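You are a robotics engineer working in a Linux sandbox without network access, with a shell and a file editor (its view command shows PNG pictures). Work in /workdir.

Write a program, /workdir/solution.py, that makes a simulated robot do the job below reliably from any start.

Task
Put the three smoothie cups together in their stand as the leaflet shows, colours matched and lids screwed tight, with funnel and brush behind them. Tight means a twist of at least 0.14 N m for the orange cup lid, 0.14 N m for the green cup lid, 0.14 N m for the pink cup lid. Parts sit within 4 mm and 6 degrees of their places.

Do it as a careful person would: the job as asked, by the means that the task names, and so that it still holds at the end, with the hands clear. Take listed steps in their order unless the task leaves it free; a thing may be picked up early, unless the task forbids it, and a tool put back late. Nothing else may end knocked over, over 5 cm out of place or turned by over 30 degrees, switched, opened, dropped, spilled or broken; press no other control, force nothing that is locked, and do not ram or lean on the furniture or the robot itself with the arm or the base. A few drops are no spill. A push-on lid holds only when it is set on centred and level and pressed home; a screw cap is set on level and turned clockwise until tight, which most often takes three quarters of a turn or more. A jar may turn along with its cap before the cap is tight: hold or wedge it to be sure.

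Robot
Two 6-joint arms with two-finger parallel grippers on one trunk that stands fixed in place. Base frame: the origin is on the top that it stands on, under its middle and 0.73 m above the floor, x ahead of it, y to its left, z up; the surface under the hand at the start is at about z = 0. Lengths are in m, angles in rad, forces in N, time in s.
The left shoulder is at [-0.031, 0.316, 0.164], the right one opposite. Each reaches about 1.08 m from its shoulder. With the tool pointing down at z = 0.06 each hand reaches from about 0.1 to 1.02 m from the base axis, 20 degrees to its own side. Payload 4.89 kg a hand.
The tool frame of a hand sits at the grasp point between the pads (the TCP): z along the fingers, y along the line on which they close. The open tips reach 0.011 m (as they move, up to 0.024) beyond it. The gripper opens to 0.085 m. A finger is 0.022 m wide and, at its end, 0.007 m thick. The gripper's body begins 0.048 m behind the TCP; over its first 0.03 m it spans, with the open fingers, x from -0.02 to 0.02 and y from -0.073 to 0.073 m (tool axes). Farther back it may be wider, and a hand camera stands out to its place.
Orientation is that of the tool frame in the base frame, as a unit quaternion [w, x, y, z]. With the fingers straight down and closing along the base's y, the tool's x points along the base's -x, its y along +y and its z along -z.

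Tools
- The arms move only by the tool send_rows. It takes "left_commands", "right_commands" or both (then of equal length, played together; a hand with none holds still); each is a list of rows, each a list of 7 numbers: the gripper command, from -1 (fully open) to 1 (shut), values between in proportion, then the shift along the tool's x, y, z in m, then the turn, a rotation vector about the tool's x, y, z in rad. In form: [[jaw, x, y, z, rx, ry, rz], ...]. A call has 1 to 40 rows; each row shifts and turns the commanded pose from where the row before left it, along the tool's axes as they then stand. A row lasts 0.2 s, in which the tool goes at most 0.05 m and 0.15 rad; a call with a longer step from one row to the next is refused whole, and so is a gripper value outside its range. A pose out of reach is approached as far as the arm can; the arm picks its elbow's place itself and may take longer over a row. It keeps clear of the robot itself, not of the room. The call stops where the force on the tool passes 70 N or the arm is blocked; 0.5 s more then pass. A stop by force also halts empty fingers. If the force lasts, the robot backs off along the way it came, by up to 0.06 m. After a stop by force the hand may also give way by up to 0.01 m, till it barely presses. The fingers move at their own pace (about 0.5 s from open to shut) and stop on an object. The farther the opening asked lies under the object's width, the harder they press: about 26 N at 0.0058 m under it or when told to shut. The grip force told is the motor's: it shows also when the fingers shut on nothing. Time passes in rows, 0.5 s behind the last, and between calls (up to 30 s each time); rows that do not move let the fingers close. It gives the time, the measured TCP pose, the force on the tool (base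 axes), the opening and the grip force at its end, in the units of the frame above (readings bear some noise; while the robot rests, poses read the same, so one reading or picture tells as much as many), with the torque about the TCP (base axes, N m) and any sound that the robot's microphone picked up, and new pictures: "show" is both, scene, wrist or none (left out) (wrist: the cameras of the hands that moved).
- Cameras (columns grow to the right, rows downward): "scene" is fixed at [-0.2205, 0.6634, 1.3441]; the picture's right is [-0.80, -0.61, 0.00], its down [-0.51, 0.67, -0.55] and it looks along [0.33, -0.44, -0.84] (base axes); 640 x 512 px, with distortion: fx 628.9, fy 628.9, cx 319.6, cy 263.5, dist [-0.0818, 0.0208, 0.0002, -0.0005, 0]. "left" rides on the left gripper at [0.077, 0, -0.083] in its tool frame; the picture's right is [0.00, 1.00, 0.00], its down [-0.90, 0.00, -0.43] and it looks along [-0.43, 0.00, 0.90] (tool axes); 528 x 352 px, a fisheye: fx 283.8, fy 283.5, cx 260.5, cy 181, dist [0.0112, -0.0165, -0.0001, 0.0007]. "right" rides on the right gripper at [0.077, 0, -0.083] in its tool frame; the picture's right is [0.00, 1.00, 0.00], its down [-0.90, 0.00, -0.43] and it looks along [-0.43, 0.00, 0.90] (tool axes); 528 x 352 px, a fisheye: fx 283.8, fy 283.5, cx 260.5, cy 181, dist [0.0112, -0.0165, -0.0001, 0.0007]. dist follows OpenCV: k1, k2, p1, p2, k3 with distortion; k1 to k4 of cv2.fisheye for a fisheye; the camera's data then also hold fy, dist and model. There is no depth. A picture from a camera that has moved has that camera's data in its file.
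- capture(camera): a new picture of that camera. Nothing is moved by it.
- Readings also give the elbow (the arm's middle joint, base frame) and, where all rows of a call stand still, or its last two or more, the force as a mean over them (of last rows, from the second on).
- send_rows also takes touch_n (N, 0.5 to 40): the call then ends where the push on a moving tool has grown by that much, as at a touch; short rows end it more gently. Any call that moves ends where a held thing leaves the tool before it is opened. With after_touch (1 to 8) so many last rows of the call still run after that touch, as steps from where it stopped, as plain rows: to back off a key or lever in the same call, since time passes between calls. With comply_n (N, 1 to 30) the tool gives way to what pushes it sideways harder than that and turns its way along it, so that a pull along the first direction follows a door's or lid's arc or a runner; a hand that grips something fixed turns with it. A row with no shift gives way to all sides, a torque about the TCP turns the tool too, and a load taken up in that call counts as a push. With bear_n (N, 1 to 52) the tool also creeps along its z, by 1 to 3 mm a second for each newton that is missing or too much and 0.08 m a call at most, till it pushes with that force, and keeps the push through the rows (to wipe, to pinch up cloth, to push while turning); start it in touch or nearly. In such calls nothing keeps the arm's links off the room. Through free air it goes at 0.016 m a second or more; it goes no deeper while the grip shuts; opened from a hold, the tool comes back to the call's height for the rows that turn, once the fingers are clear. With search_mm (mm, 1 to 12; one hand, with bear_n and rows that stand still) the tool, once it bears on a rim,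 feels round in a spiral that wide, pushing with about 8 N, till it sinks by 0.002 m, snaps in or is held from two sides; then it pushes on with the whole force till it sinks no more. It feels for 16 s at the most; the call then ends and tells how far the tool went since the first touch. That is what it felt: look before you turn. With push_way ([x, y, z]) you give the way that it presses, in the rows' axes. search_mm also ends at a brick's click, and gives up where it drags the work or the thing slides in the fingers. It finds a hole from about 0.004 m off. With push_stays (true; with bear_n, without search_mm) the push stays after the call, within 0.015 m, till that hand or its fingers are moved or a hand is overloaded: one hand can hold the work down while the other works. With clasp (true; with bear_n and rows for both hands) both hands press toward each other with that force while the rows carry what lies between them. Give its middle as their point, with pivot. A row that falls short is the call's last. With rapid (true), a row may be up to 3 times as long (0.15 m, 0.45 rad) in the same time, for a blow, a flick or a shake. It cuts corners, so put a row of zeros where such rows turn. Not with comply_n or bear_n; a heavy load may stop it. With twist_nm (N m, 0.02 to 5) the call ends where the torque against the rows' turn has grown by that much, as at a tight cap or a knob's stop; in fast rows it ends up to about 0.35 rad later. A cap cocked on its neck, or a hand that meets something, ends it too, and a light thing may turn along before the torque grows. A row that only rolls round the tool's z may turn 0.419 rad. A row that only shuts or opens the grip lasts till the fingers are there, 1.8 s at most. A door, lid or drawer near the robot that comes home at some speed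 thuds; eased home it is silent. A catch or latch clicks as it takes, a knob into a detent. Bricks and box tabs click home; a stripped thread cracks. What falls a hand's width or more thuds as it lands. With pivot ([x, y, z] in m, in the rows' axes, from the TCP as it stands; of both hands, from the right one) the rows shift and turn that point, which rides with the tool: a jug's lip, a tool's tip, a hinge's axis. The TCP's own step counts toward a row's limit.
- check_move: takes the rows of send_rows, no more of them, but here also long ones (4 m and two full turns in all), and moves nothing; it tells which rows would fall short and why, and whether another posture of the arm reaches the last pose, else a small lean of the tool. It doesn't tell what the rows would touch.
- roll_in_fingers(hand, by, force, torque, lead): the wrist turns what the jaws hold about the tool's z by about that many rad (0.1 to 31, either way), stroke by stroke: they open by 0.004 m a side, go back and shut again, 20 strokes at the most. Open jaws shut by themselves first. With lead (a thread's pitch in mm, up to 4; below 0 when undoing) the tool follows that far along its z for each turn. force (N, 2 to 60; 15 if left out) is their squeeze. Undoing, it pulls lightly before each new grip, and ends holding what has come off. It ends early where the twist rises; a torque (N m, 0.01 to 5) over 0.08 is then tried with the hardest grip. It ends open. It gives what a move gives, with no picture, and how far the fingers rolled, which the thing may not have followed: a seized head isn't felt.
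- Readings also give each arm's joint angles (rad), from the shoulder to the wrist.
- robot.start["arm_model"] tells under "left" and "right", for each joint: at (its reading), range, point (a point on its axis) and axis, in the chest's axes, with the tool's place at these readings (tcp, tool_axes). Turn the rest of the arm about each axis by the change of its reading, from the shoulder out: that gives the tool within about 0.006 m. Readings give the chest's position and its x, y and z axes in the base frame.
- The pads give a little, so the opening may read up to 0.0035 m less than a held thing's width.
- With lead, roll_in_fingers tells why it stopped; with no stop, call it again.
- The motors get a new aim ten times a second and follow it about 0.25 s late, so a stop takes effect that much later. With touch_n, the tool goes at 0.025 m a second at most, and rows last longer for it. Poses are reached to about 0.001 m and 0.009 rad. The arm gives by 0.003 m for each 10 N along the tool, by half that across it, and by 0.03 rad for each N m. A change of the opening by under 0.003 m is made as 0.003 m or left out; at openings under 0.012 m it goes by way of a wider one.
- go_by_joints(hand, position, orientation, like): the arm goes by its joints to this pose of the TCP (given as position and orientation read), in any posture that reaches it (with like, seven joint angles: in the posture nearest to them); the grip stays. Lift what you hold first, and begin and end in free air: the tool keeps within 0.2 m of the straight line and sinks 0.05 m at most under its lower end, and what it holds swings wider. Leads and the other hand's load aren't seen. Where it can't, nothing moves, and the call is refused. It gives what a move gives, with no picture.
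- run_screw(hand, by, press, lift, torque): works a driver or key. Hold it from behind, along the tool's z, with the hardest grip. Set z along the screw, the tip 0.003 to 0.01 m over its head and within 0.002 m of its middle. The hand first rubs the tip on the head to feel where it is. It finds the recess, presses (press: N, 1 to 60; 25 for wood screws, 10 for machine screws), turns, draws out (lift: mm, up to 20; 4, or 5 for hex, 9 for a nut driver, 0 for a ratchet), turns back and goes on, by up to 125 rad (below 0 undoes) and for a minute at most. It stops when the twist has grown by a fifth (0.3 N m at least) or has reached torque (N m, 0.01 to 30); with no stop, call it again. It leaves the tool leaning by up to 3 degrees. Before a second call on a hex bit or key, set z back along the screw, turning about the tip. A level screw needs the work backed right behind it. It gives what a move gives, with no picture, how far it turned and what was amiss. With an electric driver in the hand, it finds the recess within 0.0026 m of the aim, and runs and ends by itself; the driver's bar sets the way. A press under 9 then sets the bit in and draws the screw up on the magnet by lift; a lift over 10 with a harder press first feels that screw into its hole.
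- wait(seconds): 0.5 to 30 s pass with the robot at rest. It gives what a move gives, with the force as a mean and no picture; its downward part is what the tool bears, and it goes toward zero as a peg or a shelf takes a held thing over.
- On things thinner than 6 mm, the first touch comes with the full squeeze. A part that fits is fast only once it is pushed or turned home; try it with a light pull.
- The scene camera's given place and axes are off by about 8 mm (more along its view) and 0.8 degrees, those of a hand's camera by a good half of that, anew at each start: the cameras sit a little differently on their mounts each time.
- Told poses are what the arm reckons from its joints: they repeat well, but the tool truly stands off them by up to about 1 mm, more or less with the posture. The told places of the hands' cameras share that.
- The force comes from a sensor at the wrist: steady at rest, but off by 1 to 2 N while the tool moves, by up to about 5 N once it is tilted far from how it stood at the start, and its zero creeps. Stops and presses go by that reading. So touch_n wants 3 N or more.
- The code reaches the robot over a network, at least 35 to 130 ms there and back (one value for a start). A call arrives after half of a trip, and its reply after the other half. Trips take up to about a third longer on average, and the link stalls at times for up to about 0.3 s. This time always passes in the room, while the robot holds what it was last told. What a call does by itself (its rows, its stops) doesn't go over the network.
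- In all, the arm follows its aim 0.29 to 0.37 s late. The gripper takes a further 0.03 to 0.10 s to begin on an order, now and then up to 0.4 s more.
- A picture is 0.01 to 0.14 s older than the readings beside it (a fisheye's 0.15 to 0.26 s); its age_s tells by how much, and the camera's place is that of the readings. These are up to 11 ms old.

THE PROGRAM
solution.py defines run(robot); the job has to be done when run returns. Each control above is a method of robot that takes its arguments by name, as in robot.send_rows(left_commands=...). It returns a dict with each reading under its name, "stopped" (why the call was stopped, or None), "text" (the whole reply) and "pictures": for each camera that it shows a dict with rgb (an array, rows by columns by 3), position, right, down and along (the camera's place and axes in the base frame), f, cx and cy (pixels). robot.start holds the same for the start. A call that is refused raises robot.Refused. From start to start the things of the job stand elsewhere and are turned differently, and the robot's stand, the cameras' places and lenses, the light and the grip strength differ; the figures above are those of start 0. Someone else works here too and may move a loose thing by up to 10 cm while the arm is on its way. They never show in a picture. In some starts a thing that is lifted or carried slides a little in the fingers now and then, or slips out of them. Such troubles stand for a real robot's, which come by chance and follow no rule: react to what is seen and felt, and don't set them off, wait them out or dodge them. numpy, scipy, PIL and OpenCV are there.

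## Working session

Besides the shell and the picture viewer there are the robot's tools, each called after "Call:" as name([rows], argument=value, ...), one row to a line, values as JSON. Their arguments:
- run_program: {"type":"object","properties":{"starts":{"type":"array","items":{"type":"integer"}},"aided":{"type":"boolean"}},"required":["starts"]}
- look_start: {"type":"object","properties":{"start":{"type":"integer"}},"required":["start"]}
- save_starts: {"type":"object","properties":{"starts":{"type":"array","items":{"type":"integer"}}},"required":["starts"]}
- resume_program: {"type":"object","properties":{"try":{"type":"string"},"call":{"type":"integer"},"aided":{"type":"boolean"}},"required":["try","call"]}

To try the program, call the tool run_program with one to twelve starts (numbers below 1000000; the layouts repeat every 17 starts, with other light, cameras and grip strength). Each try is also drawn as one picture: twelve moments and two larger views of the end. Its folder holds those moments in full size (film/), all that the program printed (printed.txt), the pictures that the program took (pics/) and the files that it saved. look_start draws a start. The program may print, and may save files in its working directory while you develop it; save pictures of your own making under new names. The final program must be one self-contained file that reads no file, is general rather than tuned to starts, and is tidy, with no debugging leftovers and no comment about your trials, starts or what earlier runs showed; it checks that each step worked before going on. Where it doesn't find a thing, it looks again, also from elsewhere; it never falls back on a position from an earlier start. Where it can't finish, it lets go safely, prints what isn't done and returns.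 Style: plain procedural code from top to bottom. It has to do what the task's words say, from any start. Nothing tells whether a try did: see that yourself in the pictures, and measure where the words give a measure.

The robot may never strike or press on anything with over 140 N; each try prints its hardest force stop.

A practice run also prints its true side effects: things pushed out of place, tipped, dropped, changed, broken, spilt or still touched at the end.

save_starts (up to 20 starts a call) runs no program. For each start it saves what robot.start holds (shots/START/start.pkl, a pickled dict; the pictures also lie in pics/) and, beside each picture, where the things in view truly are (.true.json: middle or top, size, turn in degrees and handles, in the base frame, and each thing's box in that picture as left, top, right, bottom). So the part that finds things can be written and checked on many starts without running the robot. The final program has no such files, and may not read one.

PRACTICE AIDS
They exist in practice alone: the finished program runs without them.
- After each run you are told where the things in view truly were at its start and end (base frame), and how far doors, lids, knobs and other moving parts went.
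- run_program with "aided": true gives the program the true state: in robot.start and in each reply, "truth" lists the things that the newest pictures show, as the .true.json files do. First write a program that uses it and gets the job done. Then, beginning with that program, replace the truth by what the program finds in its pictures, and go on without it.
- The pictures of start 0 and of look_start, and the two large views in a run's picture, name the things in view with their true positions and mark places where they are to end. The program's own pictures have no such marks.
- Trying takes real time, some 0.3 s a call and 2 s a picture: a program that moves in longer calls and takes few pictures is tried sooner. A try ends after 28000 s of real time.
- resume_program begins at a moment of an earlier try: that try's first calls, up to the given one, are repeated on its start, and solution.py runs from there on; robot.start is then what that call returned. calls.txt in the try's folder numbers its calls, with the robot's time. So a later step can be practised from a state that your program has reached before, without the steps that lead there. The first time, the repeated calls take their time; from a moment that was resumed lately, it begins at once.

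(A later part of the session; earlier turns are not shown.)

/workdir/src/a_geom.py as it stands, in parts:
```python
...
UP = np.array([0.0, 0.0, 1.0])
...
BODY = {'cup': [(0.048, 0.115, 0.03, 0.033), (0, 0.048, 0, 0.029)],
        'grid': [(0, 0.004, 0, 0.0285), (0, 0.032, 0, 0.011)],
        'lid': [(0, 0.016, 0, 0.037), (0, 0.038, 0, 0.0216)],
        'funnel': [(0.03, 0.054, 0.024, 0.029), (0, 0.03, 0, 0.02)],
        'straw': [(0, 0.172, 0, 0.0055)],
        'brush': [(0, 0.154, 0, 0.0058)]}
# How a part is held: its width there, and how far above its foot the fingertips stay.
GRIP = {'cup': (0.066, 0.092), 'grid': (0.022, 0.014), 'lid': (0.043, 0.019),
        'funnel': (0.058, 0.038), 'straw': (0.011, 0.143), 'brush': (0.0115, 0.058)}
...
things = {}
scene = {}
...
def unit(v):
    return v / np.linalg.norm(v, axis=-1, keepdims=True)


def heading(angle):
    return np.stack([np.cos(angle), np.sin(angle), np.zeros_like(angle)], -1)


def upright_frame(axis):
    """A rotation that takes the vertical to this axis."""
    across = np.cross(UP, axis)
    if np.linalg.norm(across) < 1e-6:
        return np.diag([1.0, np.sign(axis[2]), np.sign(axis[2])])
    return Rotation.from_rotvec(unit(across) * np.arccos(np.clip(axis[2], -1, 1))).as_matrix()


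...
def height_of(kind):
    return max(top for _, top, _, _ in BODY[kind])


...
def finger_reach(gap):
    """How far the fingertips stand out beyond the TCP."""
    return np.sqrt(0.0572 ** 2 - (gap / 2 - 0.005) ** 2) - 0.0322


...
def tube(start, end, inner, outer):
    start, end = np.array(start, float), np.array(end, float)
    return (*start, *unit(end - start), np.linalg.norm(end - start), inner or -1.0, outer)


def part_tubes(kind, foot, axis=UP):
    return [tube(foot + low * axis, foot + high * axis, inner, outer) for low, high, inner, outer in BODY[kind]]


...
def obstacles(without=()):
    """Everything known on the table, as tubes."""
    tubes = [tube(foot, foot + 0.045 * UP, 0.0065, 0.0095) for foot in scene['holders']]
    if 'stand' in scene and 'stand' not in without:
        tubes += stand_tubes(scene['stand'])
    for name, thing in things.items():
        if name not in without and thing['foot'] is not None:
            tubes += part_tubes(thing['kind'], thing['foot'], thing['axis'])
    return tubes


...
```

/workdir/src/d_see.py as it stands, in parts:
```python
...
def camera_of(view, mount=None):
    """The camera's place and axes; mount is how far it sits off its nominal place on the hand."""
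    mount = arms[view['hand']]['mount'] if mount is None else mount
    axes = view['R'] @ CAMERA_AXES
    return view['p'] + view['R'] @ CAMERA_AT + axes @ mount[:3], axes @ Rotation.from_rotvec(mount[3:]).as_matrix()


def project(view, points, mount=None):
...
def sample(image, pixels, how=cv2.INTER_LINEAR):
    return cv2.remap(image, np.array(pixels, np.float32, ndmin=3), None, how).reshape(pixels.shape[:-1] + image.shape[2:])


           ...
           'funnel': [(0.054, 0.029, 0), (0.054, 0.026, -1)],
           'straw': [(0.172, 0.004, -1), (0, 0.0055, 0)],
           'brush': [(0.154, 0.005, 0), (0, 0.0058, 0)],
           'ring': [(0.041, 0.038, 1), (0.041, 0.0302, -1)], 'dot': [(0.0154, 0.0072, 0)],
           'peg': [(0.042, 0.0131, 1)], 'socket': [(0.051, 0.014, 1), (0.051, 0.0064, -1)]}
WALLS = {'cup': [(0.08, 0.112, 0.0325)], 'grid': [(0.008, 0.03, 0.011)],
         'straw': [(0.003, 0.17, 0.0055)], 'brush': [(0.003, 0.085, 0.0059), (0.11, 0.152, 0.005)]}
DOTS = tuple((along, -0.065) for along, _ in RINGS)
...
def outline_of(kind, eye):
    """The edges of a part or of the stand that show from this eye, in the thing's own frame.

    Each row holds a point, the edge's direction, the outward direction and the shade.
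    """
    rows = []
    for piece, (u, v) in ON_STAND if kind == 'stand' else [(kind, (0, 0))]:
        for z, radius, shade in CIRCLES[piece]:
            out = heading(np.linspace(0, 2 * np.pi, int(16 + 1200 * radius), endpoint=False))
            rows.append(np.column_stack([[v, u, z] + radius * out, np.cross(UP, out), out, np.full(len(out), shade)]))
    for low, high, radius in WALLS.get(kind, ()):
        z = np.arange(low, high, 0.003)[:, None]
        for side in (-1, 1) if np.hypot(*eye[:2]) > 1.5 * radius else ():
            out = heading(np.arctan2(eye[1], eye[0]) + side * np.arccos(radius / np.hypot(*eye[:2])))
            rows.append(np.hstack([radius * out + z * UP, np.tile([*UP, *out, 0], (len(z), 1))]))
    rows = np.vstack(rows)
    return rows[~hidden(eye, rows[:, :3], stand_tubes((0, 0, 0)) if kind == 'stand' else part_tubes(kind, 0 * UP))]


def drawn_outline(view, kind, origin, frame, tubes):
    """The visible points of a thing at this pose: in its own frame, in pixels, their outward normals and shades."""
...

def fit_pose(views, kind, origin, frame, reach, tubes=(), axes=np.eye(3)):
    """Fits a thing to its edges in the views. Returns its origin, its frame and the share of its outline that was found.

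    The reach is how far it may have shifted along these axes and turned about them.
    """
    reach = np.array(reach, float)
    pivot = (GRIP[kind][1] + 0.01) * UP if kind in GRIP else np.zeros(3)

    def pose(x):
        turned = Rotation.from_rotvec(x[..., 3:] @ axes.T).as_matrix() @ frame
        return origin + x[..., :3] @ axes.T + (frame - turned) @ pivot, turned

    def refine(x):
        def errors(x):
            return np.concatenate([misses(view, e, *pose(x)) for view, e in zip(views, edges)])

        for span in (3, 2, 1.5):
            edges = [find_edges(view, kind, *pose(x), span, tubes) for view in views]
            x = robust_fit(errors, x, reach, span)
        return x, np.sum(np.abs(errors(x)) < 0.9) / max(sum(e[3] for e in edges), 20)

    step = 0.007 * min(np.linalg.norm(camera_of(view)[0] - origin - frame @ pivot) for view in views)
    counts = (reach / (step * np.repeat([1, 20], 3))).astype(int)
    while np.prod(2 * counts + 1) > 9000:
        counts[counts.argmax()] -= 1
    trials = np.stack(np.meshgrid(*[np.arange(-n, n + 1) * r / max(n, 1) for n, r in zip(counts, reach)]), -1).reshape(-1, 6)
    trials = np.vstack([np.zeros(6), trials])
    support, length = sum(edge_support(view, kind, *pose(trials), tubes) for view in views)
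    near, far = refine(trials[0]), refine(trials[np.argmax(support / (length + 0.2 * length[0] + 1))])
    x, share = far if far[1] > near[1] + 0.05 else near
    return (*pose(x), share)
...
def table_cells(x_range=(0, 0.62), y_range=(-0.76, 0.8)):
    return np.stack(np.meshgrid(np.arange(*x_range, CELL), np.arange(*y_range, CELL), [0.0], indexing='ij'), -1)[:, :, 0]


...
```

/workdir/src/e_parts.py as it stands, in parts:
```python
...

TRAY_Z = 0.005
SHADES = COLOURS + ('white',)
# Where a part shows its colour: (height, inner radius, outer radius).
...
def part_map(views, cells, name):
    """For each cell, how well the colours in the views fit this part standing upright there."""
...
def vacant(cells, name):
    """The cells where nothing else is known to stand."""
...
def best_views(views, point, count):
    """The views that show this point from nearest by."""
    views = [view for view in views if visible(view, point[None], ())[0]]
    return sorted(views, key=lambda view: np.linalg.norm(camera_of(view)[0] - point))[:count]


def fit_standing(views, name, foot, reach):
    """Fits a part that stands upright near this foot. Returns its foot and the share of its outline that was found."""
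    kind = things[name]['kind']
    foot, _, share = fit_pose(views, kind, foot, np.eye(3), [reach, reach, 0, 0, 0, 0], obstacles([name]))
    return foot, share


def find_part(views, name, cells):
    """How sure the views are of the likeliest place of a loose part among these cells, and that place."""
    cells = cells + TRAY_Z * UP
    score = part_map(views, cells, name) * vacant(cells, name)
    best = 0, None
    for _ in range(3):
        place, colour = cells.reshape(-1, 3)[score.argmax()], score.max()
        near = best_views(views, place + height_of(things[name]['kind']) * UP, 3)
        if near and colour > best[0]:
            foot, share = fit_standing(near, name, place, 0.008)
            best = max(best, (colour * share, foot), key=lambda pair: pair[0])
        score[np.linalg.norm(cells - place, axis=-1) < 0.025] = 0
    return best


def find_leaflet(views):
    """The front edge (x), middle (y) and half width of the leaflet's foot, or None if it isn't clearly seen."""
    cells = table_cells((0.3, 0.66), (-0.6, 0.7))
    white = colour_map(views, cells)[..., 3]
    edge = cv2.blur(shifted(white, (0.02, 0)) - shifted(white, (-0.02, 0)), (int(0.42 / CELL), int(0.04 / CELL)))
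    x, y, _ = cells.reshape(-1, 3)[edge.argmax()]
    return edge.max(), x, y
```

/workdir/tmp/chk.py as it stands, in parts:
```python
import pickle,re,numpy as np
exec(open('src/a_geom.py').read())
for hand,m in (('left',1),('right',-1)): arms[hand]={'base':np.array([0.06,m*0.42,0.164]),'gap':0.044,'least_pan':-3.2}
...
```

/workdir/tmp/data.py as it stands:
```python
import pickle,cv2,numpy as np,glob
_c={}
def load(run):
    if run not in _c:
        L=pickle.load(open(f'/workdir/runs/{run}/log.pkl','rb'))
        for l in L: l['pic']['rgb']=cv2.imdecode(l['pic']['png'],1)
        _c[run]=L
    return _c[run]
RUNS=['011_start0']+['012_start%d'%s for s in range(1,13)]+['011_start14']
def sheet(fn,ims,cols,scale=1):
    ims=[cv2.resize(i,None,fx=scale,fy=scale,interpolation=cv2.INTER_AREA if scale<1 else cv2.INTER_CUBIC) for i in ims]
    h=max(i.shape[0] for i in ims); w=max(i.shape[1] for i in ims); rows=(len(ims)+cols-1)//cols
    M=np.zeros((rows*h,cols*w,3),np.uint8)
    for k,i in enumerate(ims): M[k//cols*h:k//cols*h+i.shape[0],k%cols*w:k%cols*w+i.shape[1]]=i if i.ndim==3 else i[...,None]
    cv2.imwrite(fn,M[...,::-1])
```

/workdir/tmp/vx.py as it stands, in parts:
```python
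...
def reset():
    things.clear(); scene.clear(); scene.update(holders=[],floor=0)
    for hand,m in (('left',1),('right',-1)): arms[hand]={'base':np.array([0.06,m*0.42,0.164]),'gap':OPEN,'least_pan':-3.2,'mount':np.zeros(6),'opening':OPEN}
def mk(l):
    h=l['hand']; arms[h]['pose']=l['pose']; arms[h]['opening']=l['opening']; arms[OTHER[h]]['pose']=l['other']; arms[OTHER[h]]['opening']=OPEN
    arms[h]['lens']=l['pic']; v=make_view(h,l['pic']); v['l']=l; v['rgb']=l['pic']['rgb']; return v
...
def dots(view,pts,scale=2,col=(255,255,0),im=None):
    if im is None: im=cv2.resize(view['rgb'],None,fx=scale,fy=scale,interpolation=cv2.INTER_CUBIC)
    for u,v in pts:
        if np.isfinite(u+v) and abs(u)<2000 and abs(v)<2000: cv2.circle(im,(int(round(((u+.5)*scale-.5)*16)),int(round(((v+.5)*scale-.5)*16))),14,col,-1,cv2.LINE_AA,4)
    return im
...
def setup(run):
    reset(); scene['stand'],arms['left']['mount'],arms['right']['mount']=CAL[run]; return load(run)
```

```bash
cd /workdir && python - <<'E'
s=open('src/a_geom.py').read()
s=s.replace("""        'brush': [(0, 0.154, 0, 0.0058)]}""","""        'brush': [(0, 0.154, 0, 0.0058)],
        'holder': [(0, 0.045, 0.0063, 0.011), (0, 0.003, 0.0063, 0.016)]}
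THIN = ('straw', 'brush')""")
s=s.replace("tubes = [tube(foot, foot + 0.045 * UP, 0.0065, 0.0095) for foot in scene['holders']]","tubes = [piece for thing in things.values() if 'holder' in thing for piece in part_tubes('holder', thing['holder'])]")
open('src/a_geom.py','w').write(s)
s=open('src/d_see.py').read()
s=s.replace("""           'straw': [(0.172, 0.004, -1), (0, 0.0055, 0)],""","""           'straw': [(0.172, 0.0055, 0), (0.172, 0.004, -1), (0, 0.0055, 0)],""")
s=s.replace("""           'ring': [(0.041""","""           'holder': [(0.045, 0.011, 1), (0.045, 0.0063, -1), (0.003, 0.016, 1)],
           'ring': [(0.041""")
s=s.replace("'straw': [(0.003, 0.17, 0.0055)]","'straw': [(0.003, 0.17, 0.0056)]")
s=s.replace("def fit_pose(views, kind, origin, frame, reach, tubes=(), axes=np.eye(3)):","def fit_pose(views, kind, origin, frame, reach, tubes=(), pivot=0.0):")
s=s.replace("""    The reach is how far it may have shifted along these axes and turned about them.
    \"\"\"
    reach = np.array(reach, float)
    pivot = (GRIP[kind][1] + 0.01) * UP if kind in GRIP else np.zeros(3)
""","""    The reach is how far it may have shifted along its own axes, and turned about them at the height of the pivot.
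    \"\"\"
    reach, pivot = np.array(reach, float), pivot * UP
""")
s=s.replace("""        turned = Rotation.from_rotvec(x[..., 3:] @ axes.T).as_matrix() @ frame
        return origin + x[..., :3] @ axes.T + (frame - turned) @ pivot, turned""","""        turned = frame @ Rotation.from_rotvec(x[..., 3:]).as_matrix()
        return origin + x[..., :3] @ frame.T + (frame - turned) @ pivot, turned""")
s=s.replace("    step = 0.007 * min(np.linalg.norm(camera_of(view)[0] - origin - frame @ pivot) for view in views)\n    counts = (reach / (step * np.repeat([1, 20], 3))).astype(int)","    middle = origin + frame[:, 2] * (0.7 * height_of(kind) if kind in BODY else 0)\n    step = 0.007 * min(np.linalg.norm(camera_of(view)[0] - middle) for view in views)\n    counts = (reach / (step * np.repeat([1, 8 if kind in THIN else 20], 3))).astype(int)")
open('src/d_see.py','w').write(s)
E
cat > tmp/t_lev.py <<'E'
import sys; sys.path.insert(0,'tmp')
from vx import *
R={}
for run in RUNS[int(sys.argv[1])::2]:
    L=setup(run); rng=np.random.default_rng(1)
    for i,l in enumerate(L[:-1]):
        tag,_,n=l['tag'].partition(' ')
        if tag!='hover': continue
        v=mk(l); T=L[i+1]['things']; things.clear(); things.update(T); kind=T[n]['kind']; f0=T[n]['foot']
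        if kind in THIN: continue
        p=np.array([*(f0[:2]+rng.normal(0,0.002,2)),0.005])
        res=[fit_pose([v],kind,p*[1,1,0]+z*UP,np.eye(3),[.008,.008,0,0,0,0],obstacles([n])) for z in (0.005,0)]
        f,_,q=fit_pose([v],kind,res[0][0],np.eye(3),[.006,.006,.006,0,0,0],obstacles([n]))
        R.setdefault((kind,round(f0[2],3)),[]).append((res[0][2]-res[1][2],f[2]*1000,q))
pickle.dump(R,open('tmp/lev%s.pkl'%sys.argv[1],'wb'))
E
export OMP_NUM_THREADS=1; (timeout 550 python tmp/t_lev.py 0 > tmp/o1.txt 2>&1 &  timeout 550 python tmp/t_lev.py 1 > tmp/o2.txt 2>&1; wait); cat tmp/o1.txt tmp/o2.txt; python - <<'E'
import pickle,numpy as np
np.set_printoptions(precision=2,suppress=True,linewidth=190)
A,B=[pickle.load(open('tmp/lev%d.pkl'%i,'rb')) for i in (0,1)]
for k in sorted(set(A)|set(B)):
    x=np.array(A.get(k,[])+B.get(k,[]))
    print(k,len(x),'dq',np.percentile(x[:,0],[0,10,50,90,100]),'z',np.percentile(x[:,1],[0,10,50,90,100]),'q',np.percentile(x[:,2],[0,50]))
E
```

```text
('cup', np.float64(0.005)) 43 dq [0.16 0.25 0.33 0.37 0.44] z [4.43 4.59 4.95 5.13 5.23] q [0.71 0.82]
('funnel', np.float64(0.005)) 14 dq [0.14 0.22 0.39 0.53 0.54] z [2.65 3.1  5.49 5.75 5.81] q [0.6  0.91]
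('grid', np.float64(0.0)) 15 dq [-0.5  -0.49 -0.45 -0.37 -0.34] z [-0.18 -0.16  0.02  0.34  0.44] q [0.83 0.92]
('grid', np.float64(0.005)) 37 dq [0.2  0.24 0.37 0.46 0.48] z [4.64 4.8  5.14 5.63 5.73] q [0.86 0.92]
('lid', np.float64(0.005)) 44 dq [0.37 0.43 0.49 0.55 0.59] z [4.15 4.52 4.85 5.11 5.49] q [0.81 0.9 ]
```

```bash
cd /workdir && python - <<'E'
s=open('src/e_parts.py').read()
a=s.index('def fit_standing'); b=s.index('def find_leaflet')
s=s[:a]+'''def fit_standing(views, name, foot, reach):
    """Fits a part that stands upright near this foot. Returns the share of its outline that was found, and its foot."""
    foot, _, share = fit_pose(views, things[name]['kind'], foot, np.eye(3), [reach, reach, 0, 0, 0, 0], obstacles([name]))
    return share, foot


def find_part(views, name, centre, radius):
    """How sure the views are of the likeliest place of a loose part within this circle, and its foot there."""
    kind = things[name]['kind']
    cells = table_cells(*np.clip(centre[:2, None] + [-radius - 0.05, radius + 0.05], TABLE[:, :1], TABLE[:, 1:])) + TRAY_Z * UP
    score = part_map(views, cells, name) * vacant(cells, name) * (np.linalg.norm((cells - centre)[..., :2], axis=-1) < radius)
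    sure, foot = 0, None
    for _ in range(3):
        place, colour = cells.reshape(-1, 3)[score.argmax()], score.max()
        near = best_views(views, place + height_of(kind) * UP, 3)
        for level in (place, place - TRAY_Z * UP) if near and colour > sure else ():
            share, fitted = fit_standing(near, name, level, 0.008)
            if colour * share > sure:
                sure, foot = colour * share, fitted
        score[np.linalg.norm(cells - place, axis=-1) < 0.025] = 0
    return sure, foot


def fit_holder(views, name):
    """Where the holder of a straw or of the brush stands."""
    kind, foot = things[name]['kind'], things[name]['foot'] * [1, 1, 0] + TRAY_Z * UP
    fitted, _, share = fit_pose(views, 'holder', foot, np.eye(3), [0.004, 0.004, 0, 0, 0, 0], part_tubes(kind, foot))
    return fitted if share > 0.5 else foot


def fit_held(view, kind, hold, reach, pivot=0.0, tubes=()):
    """Fits a held part near its hold. Returns the share of its outline that was found, and its foot and axis in the tool frame."""
    p, R = view['p'], view['R']
    ahead = unit(np.cross([0, 1, 0], hold[1]))
    frame = np.column_stack([ahead, np.cross(hold[1], ahead), hold[1]])
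    foot, frame, share = fit_pose([view], kind, p + R @ hold[0], R @ frame, reach, tubes, pivot)
    return share, (R.T @ (foot - p), R.T @ frame[:, 2])


def gripped_hold(view, name):
    """The hold on a part that has just been gripped where it stands."""
    kind, hold = things[name]['kind'], (view['R'].T @ (things[name]['foot'] - view['p']), view['R'].T @ UP)
    reach = [0, 0, 0, 0.025, 0.025, 0] if kind in THIN else [0.004, 0.004, 0, 0, 0, 0]
    return fit_held(view, kind, hold, reach, 0, obstacles([name]))


def carried_hold(view, kind, hold):
    """The hold as the view shows it: as it was, unless a slide and tilt between the pads fit clearly better."""
    pivot = ((finger_reach(GRIP[kind][0]) - 0.011) * UP - hold[0]) @ hold[1]
    kept = fit_held(view, kind, hold, [0.0005, 0.0005, 0, 0, 0.01, 0], pivot)
    slid = fit_held(view, kind, kept[1], [0 if kind in THIN else 0.003, 0.0003, 0.015, 0, 0.16, 0], pivot)
    return slid if slid[0] > kept[0] + 0.1 else kept


'''+s[b:]
s=s.replace("TRAY_Z = 0.005\n","TABLE = np.array([[0, 0.58], [-0.7, 0.82]])\nTRAY_Z = 0.005\n")
open('src/e_parts.py','w').write(s)
E
sed -i 's/scene.update(holders=\[\],floor=0)/scene.update(floor=0)/' tmp/vx.py
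cat > tmp/t_hand.py <<'E'
import sys; sys.path.insert(0,'tmp')
from vx import *
R={}
for run in RUNS[int(sys.argv[1])::2]:
    L=setup(run); rng=np.random.default_rng(2); scene['leaflet']=(0.5,0,0.2)
    for i,l in enumerate(L[:-1]):
        tag,_,n=l['tag'].partition(' ')
        if tag!='above' or not L[i-1]['tag'].startswith('grip'): continue
        hv=mk(L[i-2]); g=mk(L[i-1]); v=mk(l); t0=l['things'][n]; t1=L[i+1]['things'][n]; kind=t0['kind']; h=height_of(kind)
        if len(sys.argv)>2 and kind not in sys.argv[2:]: continue
        things.clear(); things.update({k:dict(t,colour=t['colour'] or 'white') for k,t in L[i-1]['things'].items()})
        for k,t in things.items():
            if t['kind'] in THIN: t['holder']=L[12]['things'][k]['foot']
        true=things[n]['foot']
        s,f=find_part([hv],n,true+[0.003,-0.002,0],0.012)
        if f is None: print(run,i,n,'not found'); continue
        things[n]['foot']=f
        if kind in THIN: things[n]['foot']=things[n]['holder']=fit_holder([hv],n)
        H=Rotation.from_euler('z',np.arctan2(-g['R'][1,0],-g['R'][0,0])).as_matrix(); eh=H.T@(things[n]['foot']-true)*1000
        q0,hold=gripped_hold(g,n)
        q1,h1=carried_hold(v,kind,hold)
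        O=Rotation.from_euler('z',np.arctan2(-v['R'][1,0],-v['R'][0,0])).as_matrix()
        def err(hd): return O.T@(v['p']+v['R']@(hd[0]+hd[1]*h/2)-t1['centre'])*1000
        def tilt(hd): a=O.T@v['R']@hd[1]; return np.degrees(a[0])
        e0,e1=err(hold),err(h1); slid=np.linalg.norm(e0)>2.2 or t1['tilt']>1
        worst=[]
        for k in range(3):
            piv=h1[0]+h1[1]*(GRIP[kind][1]+0.01); a=Rotation.from_rotvec([0,rng.uniform(-.11,.11),0]).apply(h1[1])
            wrong=(piv-a*(GRIP[kind][1]+0.01+rng.uniform(-.012,.012))+[rng.uniform(-.0015,.0015),0,0],a)
            q2,h2=carried_hold(v,kind,wrong); worst.append(O.T@v['R']@(h2[0]-h1[0])*1000)
        worst=np.abs(worst)
        R.setdefault(kind,[]).append((slid,s,q0,q1,*eh,*e0,*e1,tilt(hold),tilt(h1),*worst[:,0],*worst[:,2]))
        if slid or np.linalg.norm(e1)>2.5 or abs(tilt(h1))>1.5 or s<0.25: print(run,i,n,'s %.2f q %.2f %.2f'%(s,q0,q1),'hover',eh.round(1),'kept',e0.round(1),'now',e1.round(1),'tilt %.1f %.1f true %d'%(tilt(hold),tilt(h1),t1['tilt']))
pickle.dump(R,open('tmp/hand%s.pkl'%sys.argv[1],'wb'))
E
cat > tmp/t_hand2.py <<'E'
import pickle,numpy as np
np.set_printoptions(precision=2,suppress=True,linewidth=190)
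A,B=[pickle.load(open('tmp/hand%d.pkl'%i,'rb')) for i in (0,1)]
for k in A:
    y=np.array(A[k]+B[k]); x=y[y[:,0]==0]
    print(k,len(x),'sure',np.percentile(y[:,1],[0,10,50]),'q grip',np.percentile(y[:,2],[0,50]),'q above',np.percentile(y[:,3],[0,10,50]),'hover',y[:,4:6].mean(0),y[:,4:6].std(0))
    print('   kept',x[:,7:10].mean(0),x[:,7:10].std(0),'now',y[:,10:13].mean(0),y[:,10:13].std(0),'tilt',x[:,13:15].mean(0),x[:,13:15].std(0))
    print('   recover x',np.percentile(y[:,15:18],[50,80,95,100]),'z',np.percentile(y[:,18:21],[50,80,95,100]))
E
export OMP_NUM_THREADS=1; (timeout 570 python tmp/t_hand.py 0 > tmp/o1.txt 2>&1 &  timeout 570 python tmp/t_hand.py 1 > tmp/o2.txt 2>&1; wait); cat tmp/o1.txt tmp/o2.txt; python tmp/t_hand2.py
```

```text
012_start4 14 funnel s 0.55 q 0.87 0.80 hover [-0.1 -0.5  0. ] kept [ 0.1 -0.9 11.9] now [ 0.6 -0.9 -0.4] tilt -0.0 -0.9 true 1
012_start6 14 funnel s 0.57 q 0.78 0.73 hover [-0.3 -0.4  0. ] kept [1.2 0.5 2.8] now [0.7 0.6 0.3] tilt -0.2 -6.3 true 6
012_start6 38 grid 2 s 0.66 q 0.77 0.77 hover [0.3 0.8 0. ] kept [-0.6  0.7 -2.3] now [-1.2  0.6  2.1] tilt 0.1 -3.4 true 0
012_start6 54 green lid s 0.77 q 0.75 0.58 hover [ 0.3 -0.6  0. ] kept [ 0.4 -0.6  2.7] now [ 1.1 -0.7 -0.3] tilt -0.1 0.3 true 0
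012_start6 62 pink lid s 0.78 q 0.74 0.67 hover [ 1.  -0.4  0. ] kept [ 0.8 -0.4  3.3] now [ 0.7 -0.4 -0.4] tilt -0.2 -0.3 true 0
012_start3 34 grid 1 s 0.65 q 0.76 0.78 hover [-0.   0.3  0. ] kept [ 0.2  0.2 -8.2] now [-0.   0.2 -0.2] tilt 0.2 -0.2 true 0
012_start9 39 grid 2 s 0.59 q 0.89 0.68 hover [-0. -0.  0.] kept [-0.3 -0.2 -0.3] now [-0.2 -0.2 -0.3] tilt -0.1 -1.1 true 2
011_start14 18 brush s 0.44 q 0.15 0.81 hover [0.5 0.2 0. ] kept [-2.3  1.2 -0.4] now [-2.3  1.  -0.4] tilt -1.6 -2.0 true 0
funnel 12 sure [0.41 0.43 0.51] q grip [0.53 0.82] q above [0.54 0.57 0.79] hover [-0.05  0.01] [0.31 0.26]
   kept [ 0.35  0.02 -0.14] [0.42 0.34 0.21] now [ 0.56 -0.   -0.13] [0.32 0.39 0.23] tilt [-0.08 -0.39] [0.17 0.42]
   recover x [ 0.6   0.95  1.89 13.14] z [0.35 0.59 0.89 5.19]
brush 13 sure [0.39 0.44 0.58] q grip [0.   0.78] q above [0.45 0.71 0.93] hover [-0.01 -0.42] [0.48 0.52]
   kept [-0.12  0.15 -0.15] [0.59 0.74 0.46] now [-0.3   0.28 -0.13] [0.85 0.74 0.49] tilt [-0.03  0.13] [0.46 0.26]
   recover x [0.61 1.62 2.34 3.29] z [ 0.58  4.16 10.98 26.54]
cup 42 sure [0.32 0.36 0.41] q grip [0.44 0.76] q above [0.49 0.51 0.62] hover [0.09 0.2 ] [0.36 0.23]
   kept [ 0.64  0.32 -0.25] [0.55 0.53 0.4 ] now [ 0.27  0.11 -0.04] [0.62 0.5  0.6 ] tilt [0.03 0.2 ] [0.18 0.38]
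   recover x [0.26 0.59 5.25 6.48] z [0.63 1.66 2.15 3.54]
grid 39 sure [0.47 0.56 0.66] q grip [0.7  0.84] q above [0.51 0.67 0.74] hover [0.06 0.16] [0.37 0.31]
   kept [ 0.17  0.08 -0.16] [0.44 0.38 0.36] now [-0.11  0.05 -0.05] [0.6  0.39 0.48] tilt [ 0.03 -0.08] [0.26 0.25]
   recover x [0.12 0.39 0.79 3.59] z [ 0.57  0.96  1.93 12.5 ]
lid 40 sure [0.69 0.72 0.76] q grip [0.57 0.79] q above [0.57 0.62 0.71] hover [-0.07 -0.07] [0.48 0.44]
   kept [ 0.05  0.16 -0.02] [0.61 0.52 0.46] now [ 0.1   0.15 -0.04] [0.63 0.55 0.42] tilt [-0.04  0.12] [0.21 0.32]
   recover x [0.17 0.39 0.81 1.47] z [0.22 0.42 0.99 1.79]
straw 42 sure [0.57 0.61 0.67] q grip [0.59 0.82] q above [0.59 0.72 0.82] hover [-0.29 -0.2 ] [0.59 0.47]
   kept [0.1  0.07 0.03] [0.5  0.54 0.56] now [0.1  0.08 0.03] [0.55 0.53 0.56] tilt [0.15 0.15] [0.28 0.25]
   recover x [ 2.69  7.43 11.25 14.72] z [ 1.64  6.42 10.57 11.35]
```

```bash
cd /workdir && python - <<'E'
s=open('src/d_see.py').read()
s=s.replace("z = np.arange(low, high, 0.003)[:, None]","z = np.linspace(low, high, 10)[:, None]")
s=s.replace("int(16 + 1200 * radius)","int(26 + 900 * radius)")
open('src/d_see.py','w').write(s)
E
export OMP_NUM_THREADS=1; (timeout 570 python tmp/t_hand.py 0 > tmp/o1.txt 2>&1 &  timeout 570 python tmp/t_hand.py 1 > tmp/o2.txt 2>&1; wait); cat tmp/o1.txt tmp/o2.txt; python tmp/t_hand2.py
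```

```text
012_start4 14 funnel s 0.55 q 0.86 0.80 hover [-0.1 -0.5  0. ] kept [ 0.1 -0.9 11.9] now [ 0.4 -0.8 -0.1] tilt -0.0 -0.7 true 1
012_start6 14 funnel s 0.57 q 0.80 0.78 hover [-0.2 -0.4  0. ] kept [1.2 0.5 2.8] now [1.  0.5 0.1] tilt -0.2 -6.4 true 6
012_start6 38 grid 2 s 0.65 q 0.79 0.74 hover [0.3 0.7 0. ] kept [-0.6  0.6 -2.3] now [-0.6  0.5  0.8] tilt 0.1 -1.5 true 0
012_start6 54 green lid s 0.73 q 0.82 0.69 hover [ 0.2 -0.6  0. ] kept [ 0.4 -0.6  2.7] now [ 1.1 -0.7 -0.4] tilt -0.1 0.5 true 0
012_start6 62 pink lid s 0.75 q 0.77 0.75 hover [ 0.9 -0.5  0. ] kept [ 0.8 -0.5  3.3] now [ 0.6 -0.5 -0.4] tilt -0.2 -0.2 true 0
012_start3 34 grid 1 s 0.63 q 0.71 0.82 hover [-0.   0.3  0. ] kept [ 0.2  0.2 -8.2] now [-0.   0.1 -0.3] tilt 0.2 0.0 true 0
012_start9 39 grid 2 s 0.61 q 0.84 0.69 hover [-0.  0.  0.] kept [-0.3 -0.2 -0.3] now [-0.2 -0.3 -0.3] tilt -0.1 -1.2 true 2
012_start11 18 brush s 0.60 q 0.00 0.75 hover [ 0.6 -0.5  0. ] kept [ 0.1 -1.2 -0.7] now [ 0.3 -0.4  5.7] tilt 0.1 3.0 true 0
011_start14 18 brush s 0.51 q 0.20 0.82 hover [0.5 0.2 0. ] kept [-2.3  0.4 -0.4] now [-2.1  0.2 -0.4] tilt -1.6 -1.8 true 0
funnel 12 sure [0.41 0.43 0.51] q grip [0.53 0.81] q above [0.55 0.59 0.79] hover [-0.06  0.02] [0.32 0.26]
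   kept [ 0.35  0.   -0.14] [0.4  0.35 0.21] now [ 0.57  0.01 -0.12] [0.34 0.39 0.2 ] tilt [-0.08 -0.42] [0.17 0.44]
   recover x [0.57 0.88 1.67 3.99] z [0.31 0.44 0.63 0.67]
brush 13 sure [0.33 0.4  0.53] q grip [0.   0.85] q above [0.75 0.76 0.91] hover [-0.01 -0.44] [0.48 0.5 ]
   kept [-0.06  0.16 -0.15] [0.47 0.7  0.46] now [-0.25  0.27  0.29] [0.8  0.63 1.57] tilt [0.01 0.39] [0.34 0.78]
   recover x [0.6  1.99 3.   3.47] z [ 0.4   1.97 10.65 25.53]
cup 42 sure [0.32 0.36 0.42] q grip [0.43 0.75] q above [0.48 0.51 0.61] hover [0.1 0.2] [0.37 0.23]
   kept [ 0.64  0.33 -0.25] [0.55 0.53 0.4 ] now [ 0.36  0.11 -0.16] [0.49 0.5  0.49] tilt [0.03 0.27] [0.18 0.3 ]
   recover x [0.29 0.63 5.53 8.08] z [0.73 1.68 2.4  4.04]
grid 39 sure [0.46 0.56 0.66] q grip [0.71 0.83] q above [0.57 0.67 0.74] hover [0.06 0.16] [0.37 0.31]
   kept [ 0.15  0.07 -0.16] [0.45 0.39 0.36] now [-0.06  0.05 -0.1 ] [0.51 0.39 0.37] tilt [ 0.03 -0.08] [0.26 0.25]
   recover x [0.11 0.3  0.56 2.81] z [ 0.56  0.95  1.87 13.7 ]
lid 40 sure [0.7  0.72 0.76] q grip [0.64 0.82] q above [0.56 0.64 0.73] hover [-0.08 -0.08] [0.47 0.44]
   kept [ 0.04  0.14 -0.02] [0.62 0.52 0.46] now [ 0.1   0.14 -0.04] [0.63 0.57 0.45] tilt [-0.04  0.08] [0.21 0.33]
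   recover x [0.22 0.38 0.7  1.36] z [0.24 0.49 0.88 1.76]
straw 42 sure [0.5  0.56 0.67] q grip [0.47 0.68] q above [0.57 0.63 0.73] hover [-0.33 -0.21] [0.6  0.47]
   kept [ 0.08 -0.02  0.03] [0.5  0.59 0.56] now [0.14 0.04 0.01] [0.5  0.53 0.53] tilt [0.15 0.09] [0.26 0.23]
   recover x [ 0.65  6.06 10.01 13.1 ] z [ 1.28  1.91  6.31 11.1 ]
```

```bash
cd /workdir && cat > tmp/v3.py <<'E'
import sys; sys.path.insert(0,'tmp')
from vx import *
ims=[]
for run,n in (('012_start11','brush'),('011_start14','brush'),('012_start6','brush'),('012_start1','green cup'),('012_start5','orange cup'),('012_start8','pink cup')):
    L=setup(run); scene['leaflet']=(0.5,0,0.2)
    i=[i for i,l in enumerate(L) if l['tag']=='above '+n][0]
    hv,g,v=[mk(l) for l in L[i-2:i+1]]
    things.clear(); things.update({k:dict(t,colour=t['colour'] or 'white') for k,t in L[i-1]['things'].items()}); kind=things[n]['kind']
    things[n]['foot']=find_part([hv],n,things[n]['foot'],0.012)[1]
    if kind in THIN: things[n]['foot']=things[n]['holder']=fit_holder([hv],n)
    q0,hold=gripped_hold(g,n); q1,h1=carried_hold(v,kind,hold)
    for w,hd in ((g,hold),(v,h1)):
        px=drawn_outline(w,kind,w['p']+w['R']@hd[0],upright_frame(w['R']@hd[1]),())[1]
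        im=dots(w,px,3); ims.append(im[330:,560:1040])
sheet('tmp/a.png',ims,4,0.9)
E
python tmp/v3.py
```

```text
(no output)
```

View /workdir/tmp/a.png

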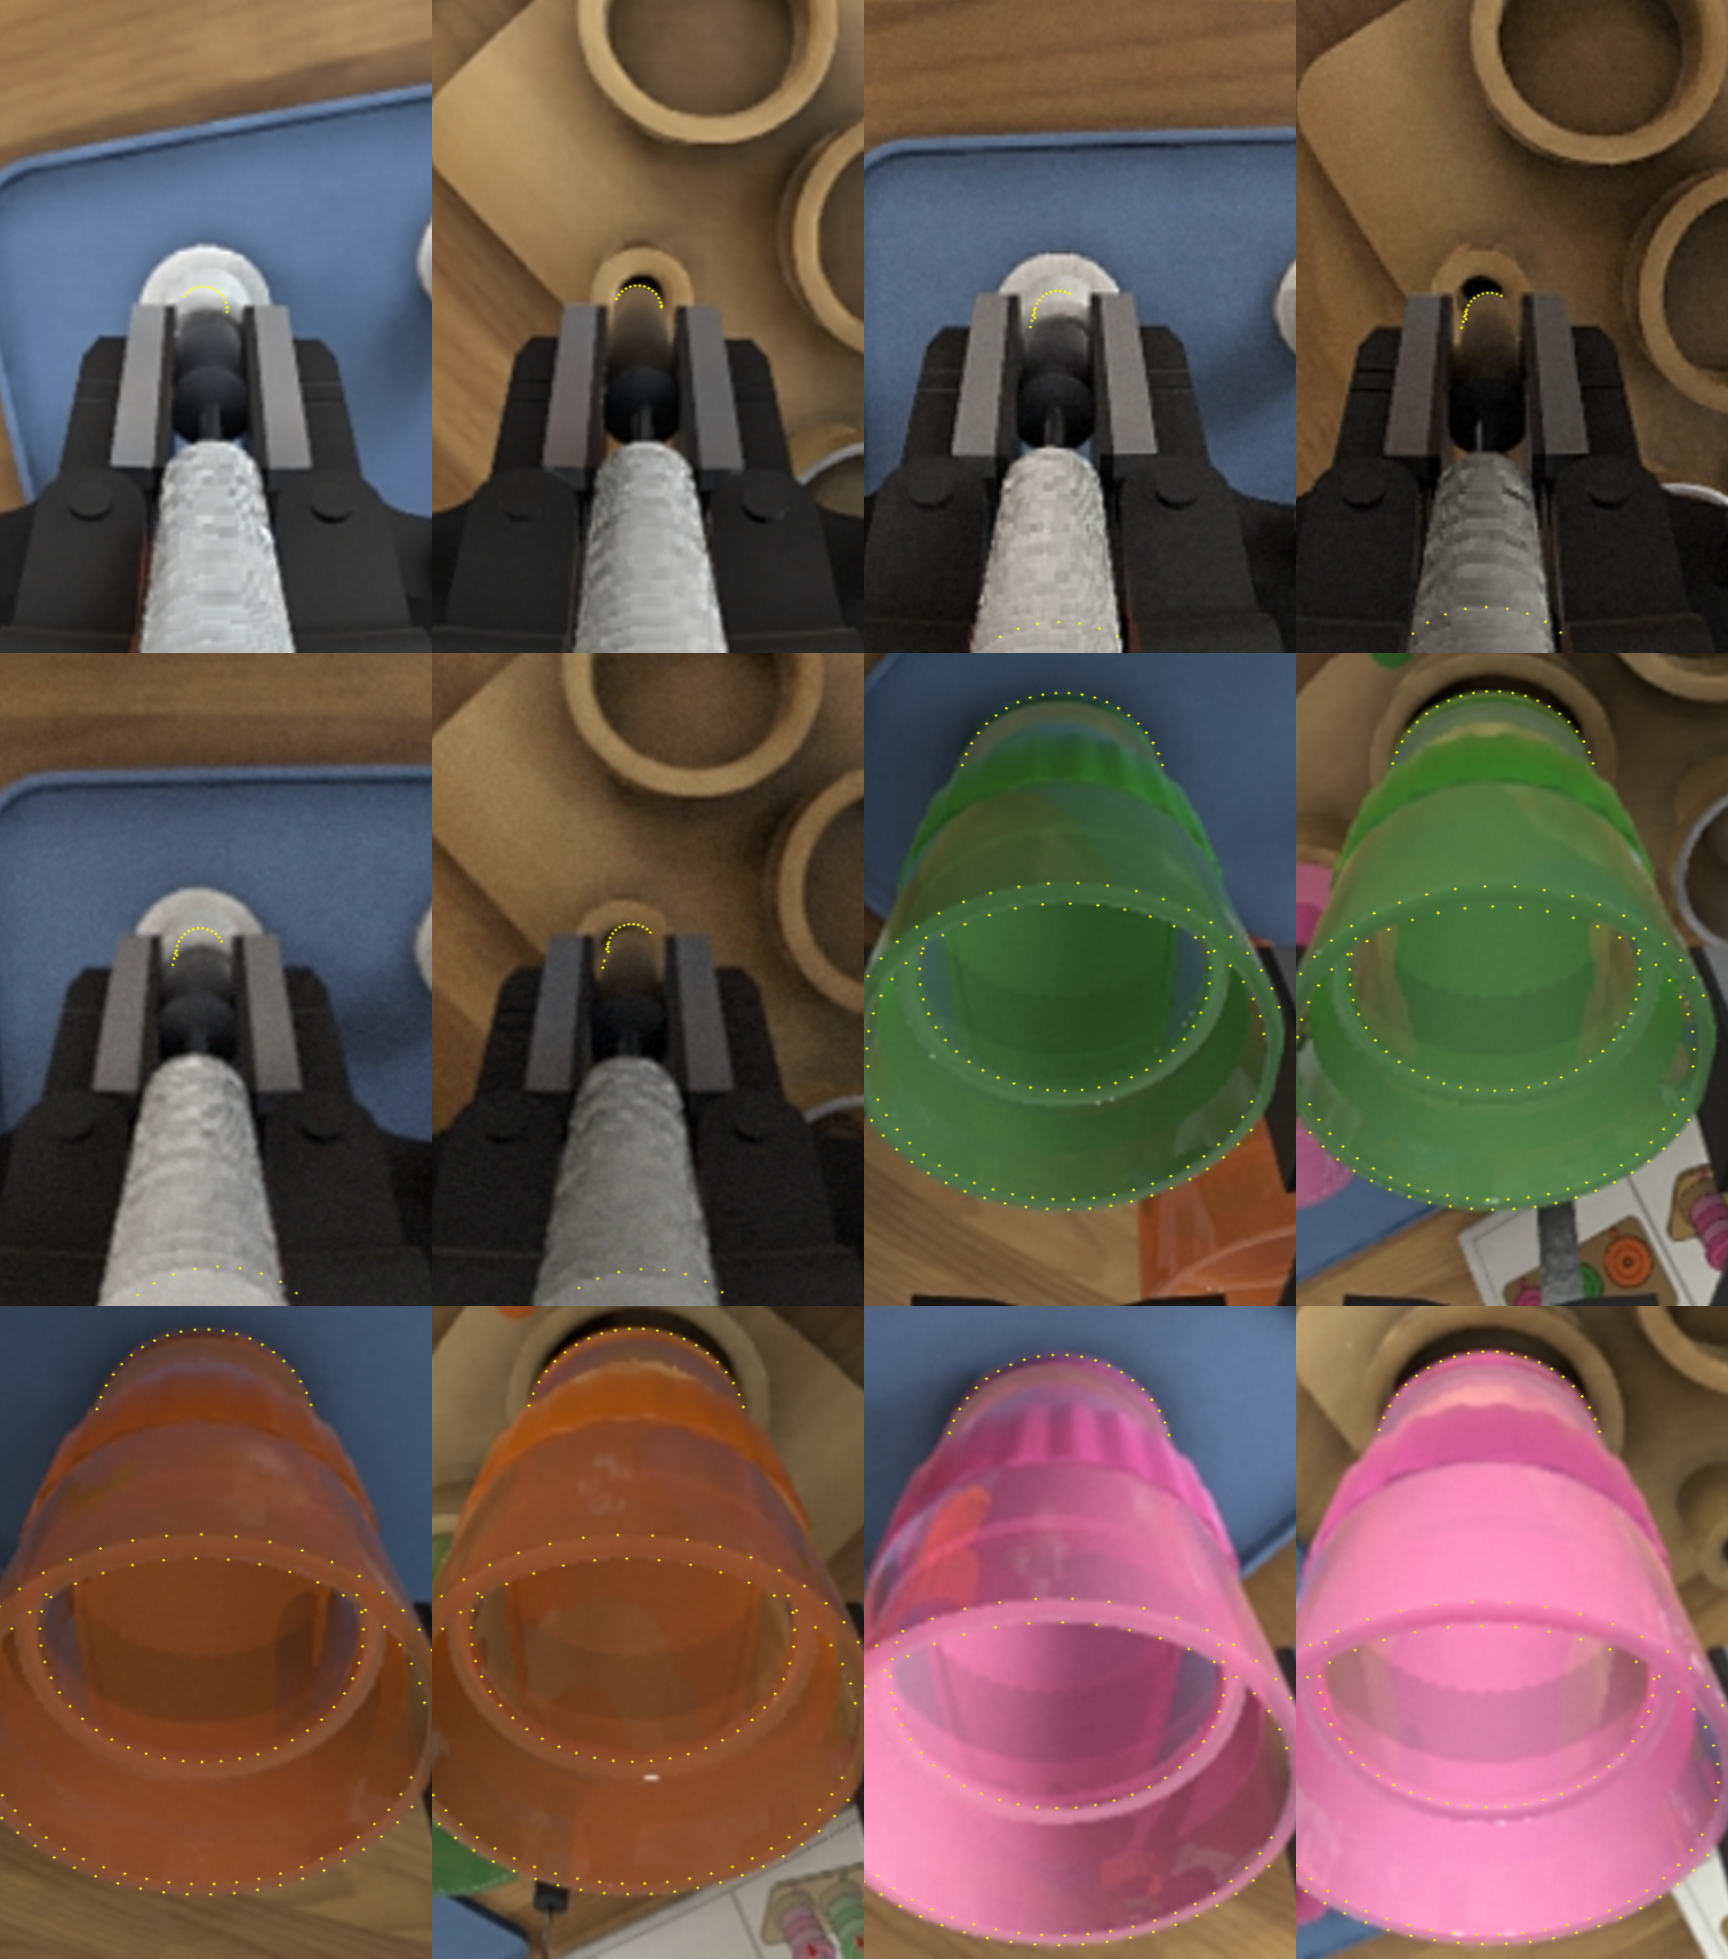

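```bash
cd /workdir && cat > tmp/t_z.py <<'E'
import sys; sys.path.insert(0,'tmp')
from vx import *
acc={}
for run in RUNS:
    L=setup(run)
    for i,l in enumerate(L[:-1]):
        tag,_,n=l['tag'].partition(' ')
        if tag not in('grip','hover','above','placed') or n.split()[-1] not in('cup','brush'): continue
        v=mk(l); T=L[i+1]['things']; kind=T[n]['kind']; f=T[n]['foot']
        if kind=='cup': f=fit_pose([v],'cup',f,np.eye(3),[.002,.002,0,0,0,0])[0]
        eye=camera_of(v)[0]-f; a0=np.arctan2(eye[1],eye[0])
        if np.hypot(*eye[:2])<(0.025 if kind=='brush' else 0.06): continue
        zs=np.arange(0.03,0.135,0.0005); r=0.005 if kind=='brush' else 0.0315
        P=f+r*heading(a0+np.linspace(-.6,.6,9))[None]+zs[:,None,None]*UP
        prof=sample(v['image'],project(v,P)).mean(1); g=np.linalg.norm(prof[2:]-prof[:-2],axis=1)
        acc.setdefault((kind,tag),[]).append(g/ (g.max()+1e-6))
for k,g in sorted(acc.items()):
    m=np.mean(g,0); z=zs[1:-1]; pk=[(round(z[i],4),round(m[i],2)) for i in range(1,len(m)-1) if m[i]>m[i-1] and m[i]>=m[i+1] and m[i]>0.2]
    print(k,len(g),[(float(a),float(b)) for a,b in pk])
E
python tmp/t_z.py
```

```text
('brush', 'above') 4 [(0.107, 0.23999999463558197), (0.108, 0.25999999046325684), (0.1145, 0.7900000214576721), (0.1185, 0.23999999463558197), (0.1195, 0.2199999988079071), (0.125, 0.20999999344348907), (0.1305, 0.20000000298023224), (0.1325, 0.25)]
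('brush', 'grip') 4 [(0.107, 0.25), (0.108, 0.23999999463558197), (0.1155, 0.8600000143051147), (0.126, 0.20000000298023224)]
('brush', 'hover') 5 [(0.0315, 0.23000000417232513), (0.033, 0.20000000298023224), (0.1025, 0.25), (0.11, 0.5799999833106995), (0.1115, 0.6800000071525574), (0.116, 0.8600000143051147), (0.1175, 0.8799999952316284), (0.1185, 0.8600000143051147)]
('brush', 'placed') 4 [(0.103, 0.20999999344348907), (0.106, 0.23000000417232513), (0.1085, 0.28999999165534973), (0.1145, 0.5), (0.1155, 0.5), (0.1215, 0.6399999856948853), (0.123, 0.6499999761581421), (0.124, 0.6499999761581421), (0.1275, 0.5699999928474426), (0.1295, 0.5400000214576721), (0.131, 0.550000011920929)]
('cup', 'above') 42 [(0.0395, 0.3799999952316284), (0.0485, 0.5799999833106995), (0.076, 0.699999988079071), (0.112, 0.4000000059604645), (0.1145, 0.5799999833106995), (0.1175, 0.5400000214576721), (0.1295, 0.23999999463558197), (0.1335, 0.27000001072883606)]
('cup', 'grip') 42 [(0.0475, 0.3499999940395355), (0.0755, 0.5699999928474426), (0.112, 0.6700000166893005), (0.114, 0.3700000047683716), (0.116, 0.27000001072883606), (0.118, 0.800000011920929), (0.1295, 0.23000000417232513), (0.133, 0.25999999046325684)]
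('cup', 'hover') 43 [(0.047, 0.5099999904632568), (0.0565, 0.4000000059604645), (0.0775, 0.75), (0.094, 0.20000000298023224), (0.097, 0.20999999344348907), (0.101, 0.20000000298023224), (0.11, 0.7699999809265137), (0.1135, 0.47999998927116394), (0.1195, 0.5099999904632568)]
('cup', 'placed') 42 [(0.037, 0.5099999904632568), (0.0465, 0.4399999976158142), (0.0475, 0.4399999976158142), (0.0485, 0.4399999976158142), (0.077, 0.8299999833106995), (0.1095, 0.4399999976158142), (0.1145, 0.5799999833106995), (0.1195, 0.5600000023841858)]
```

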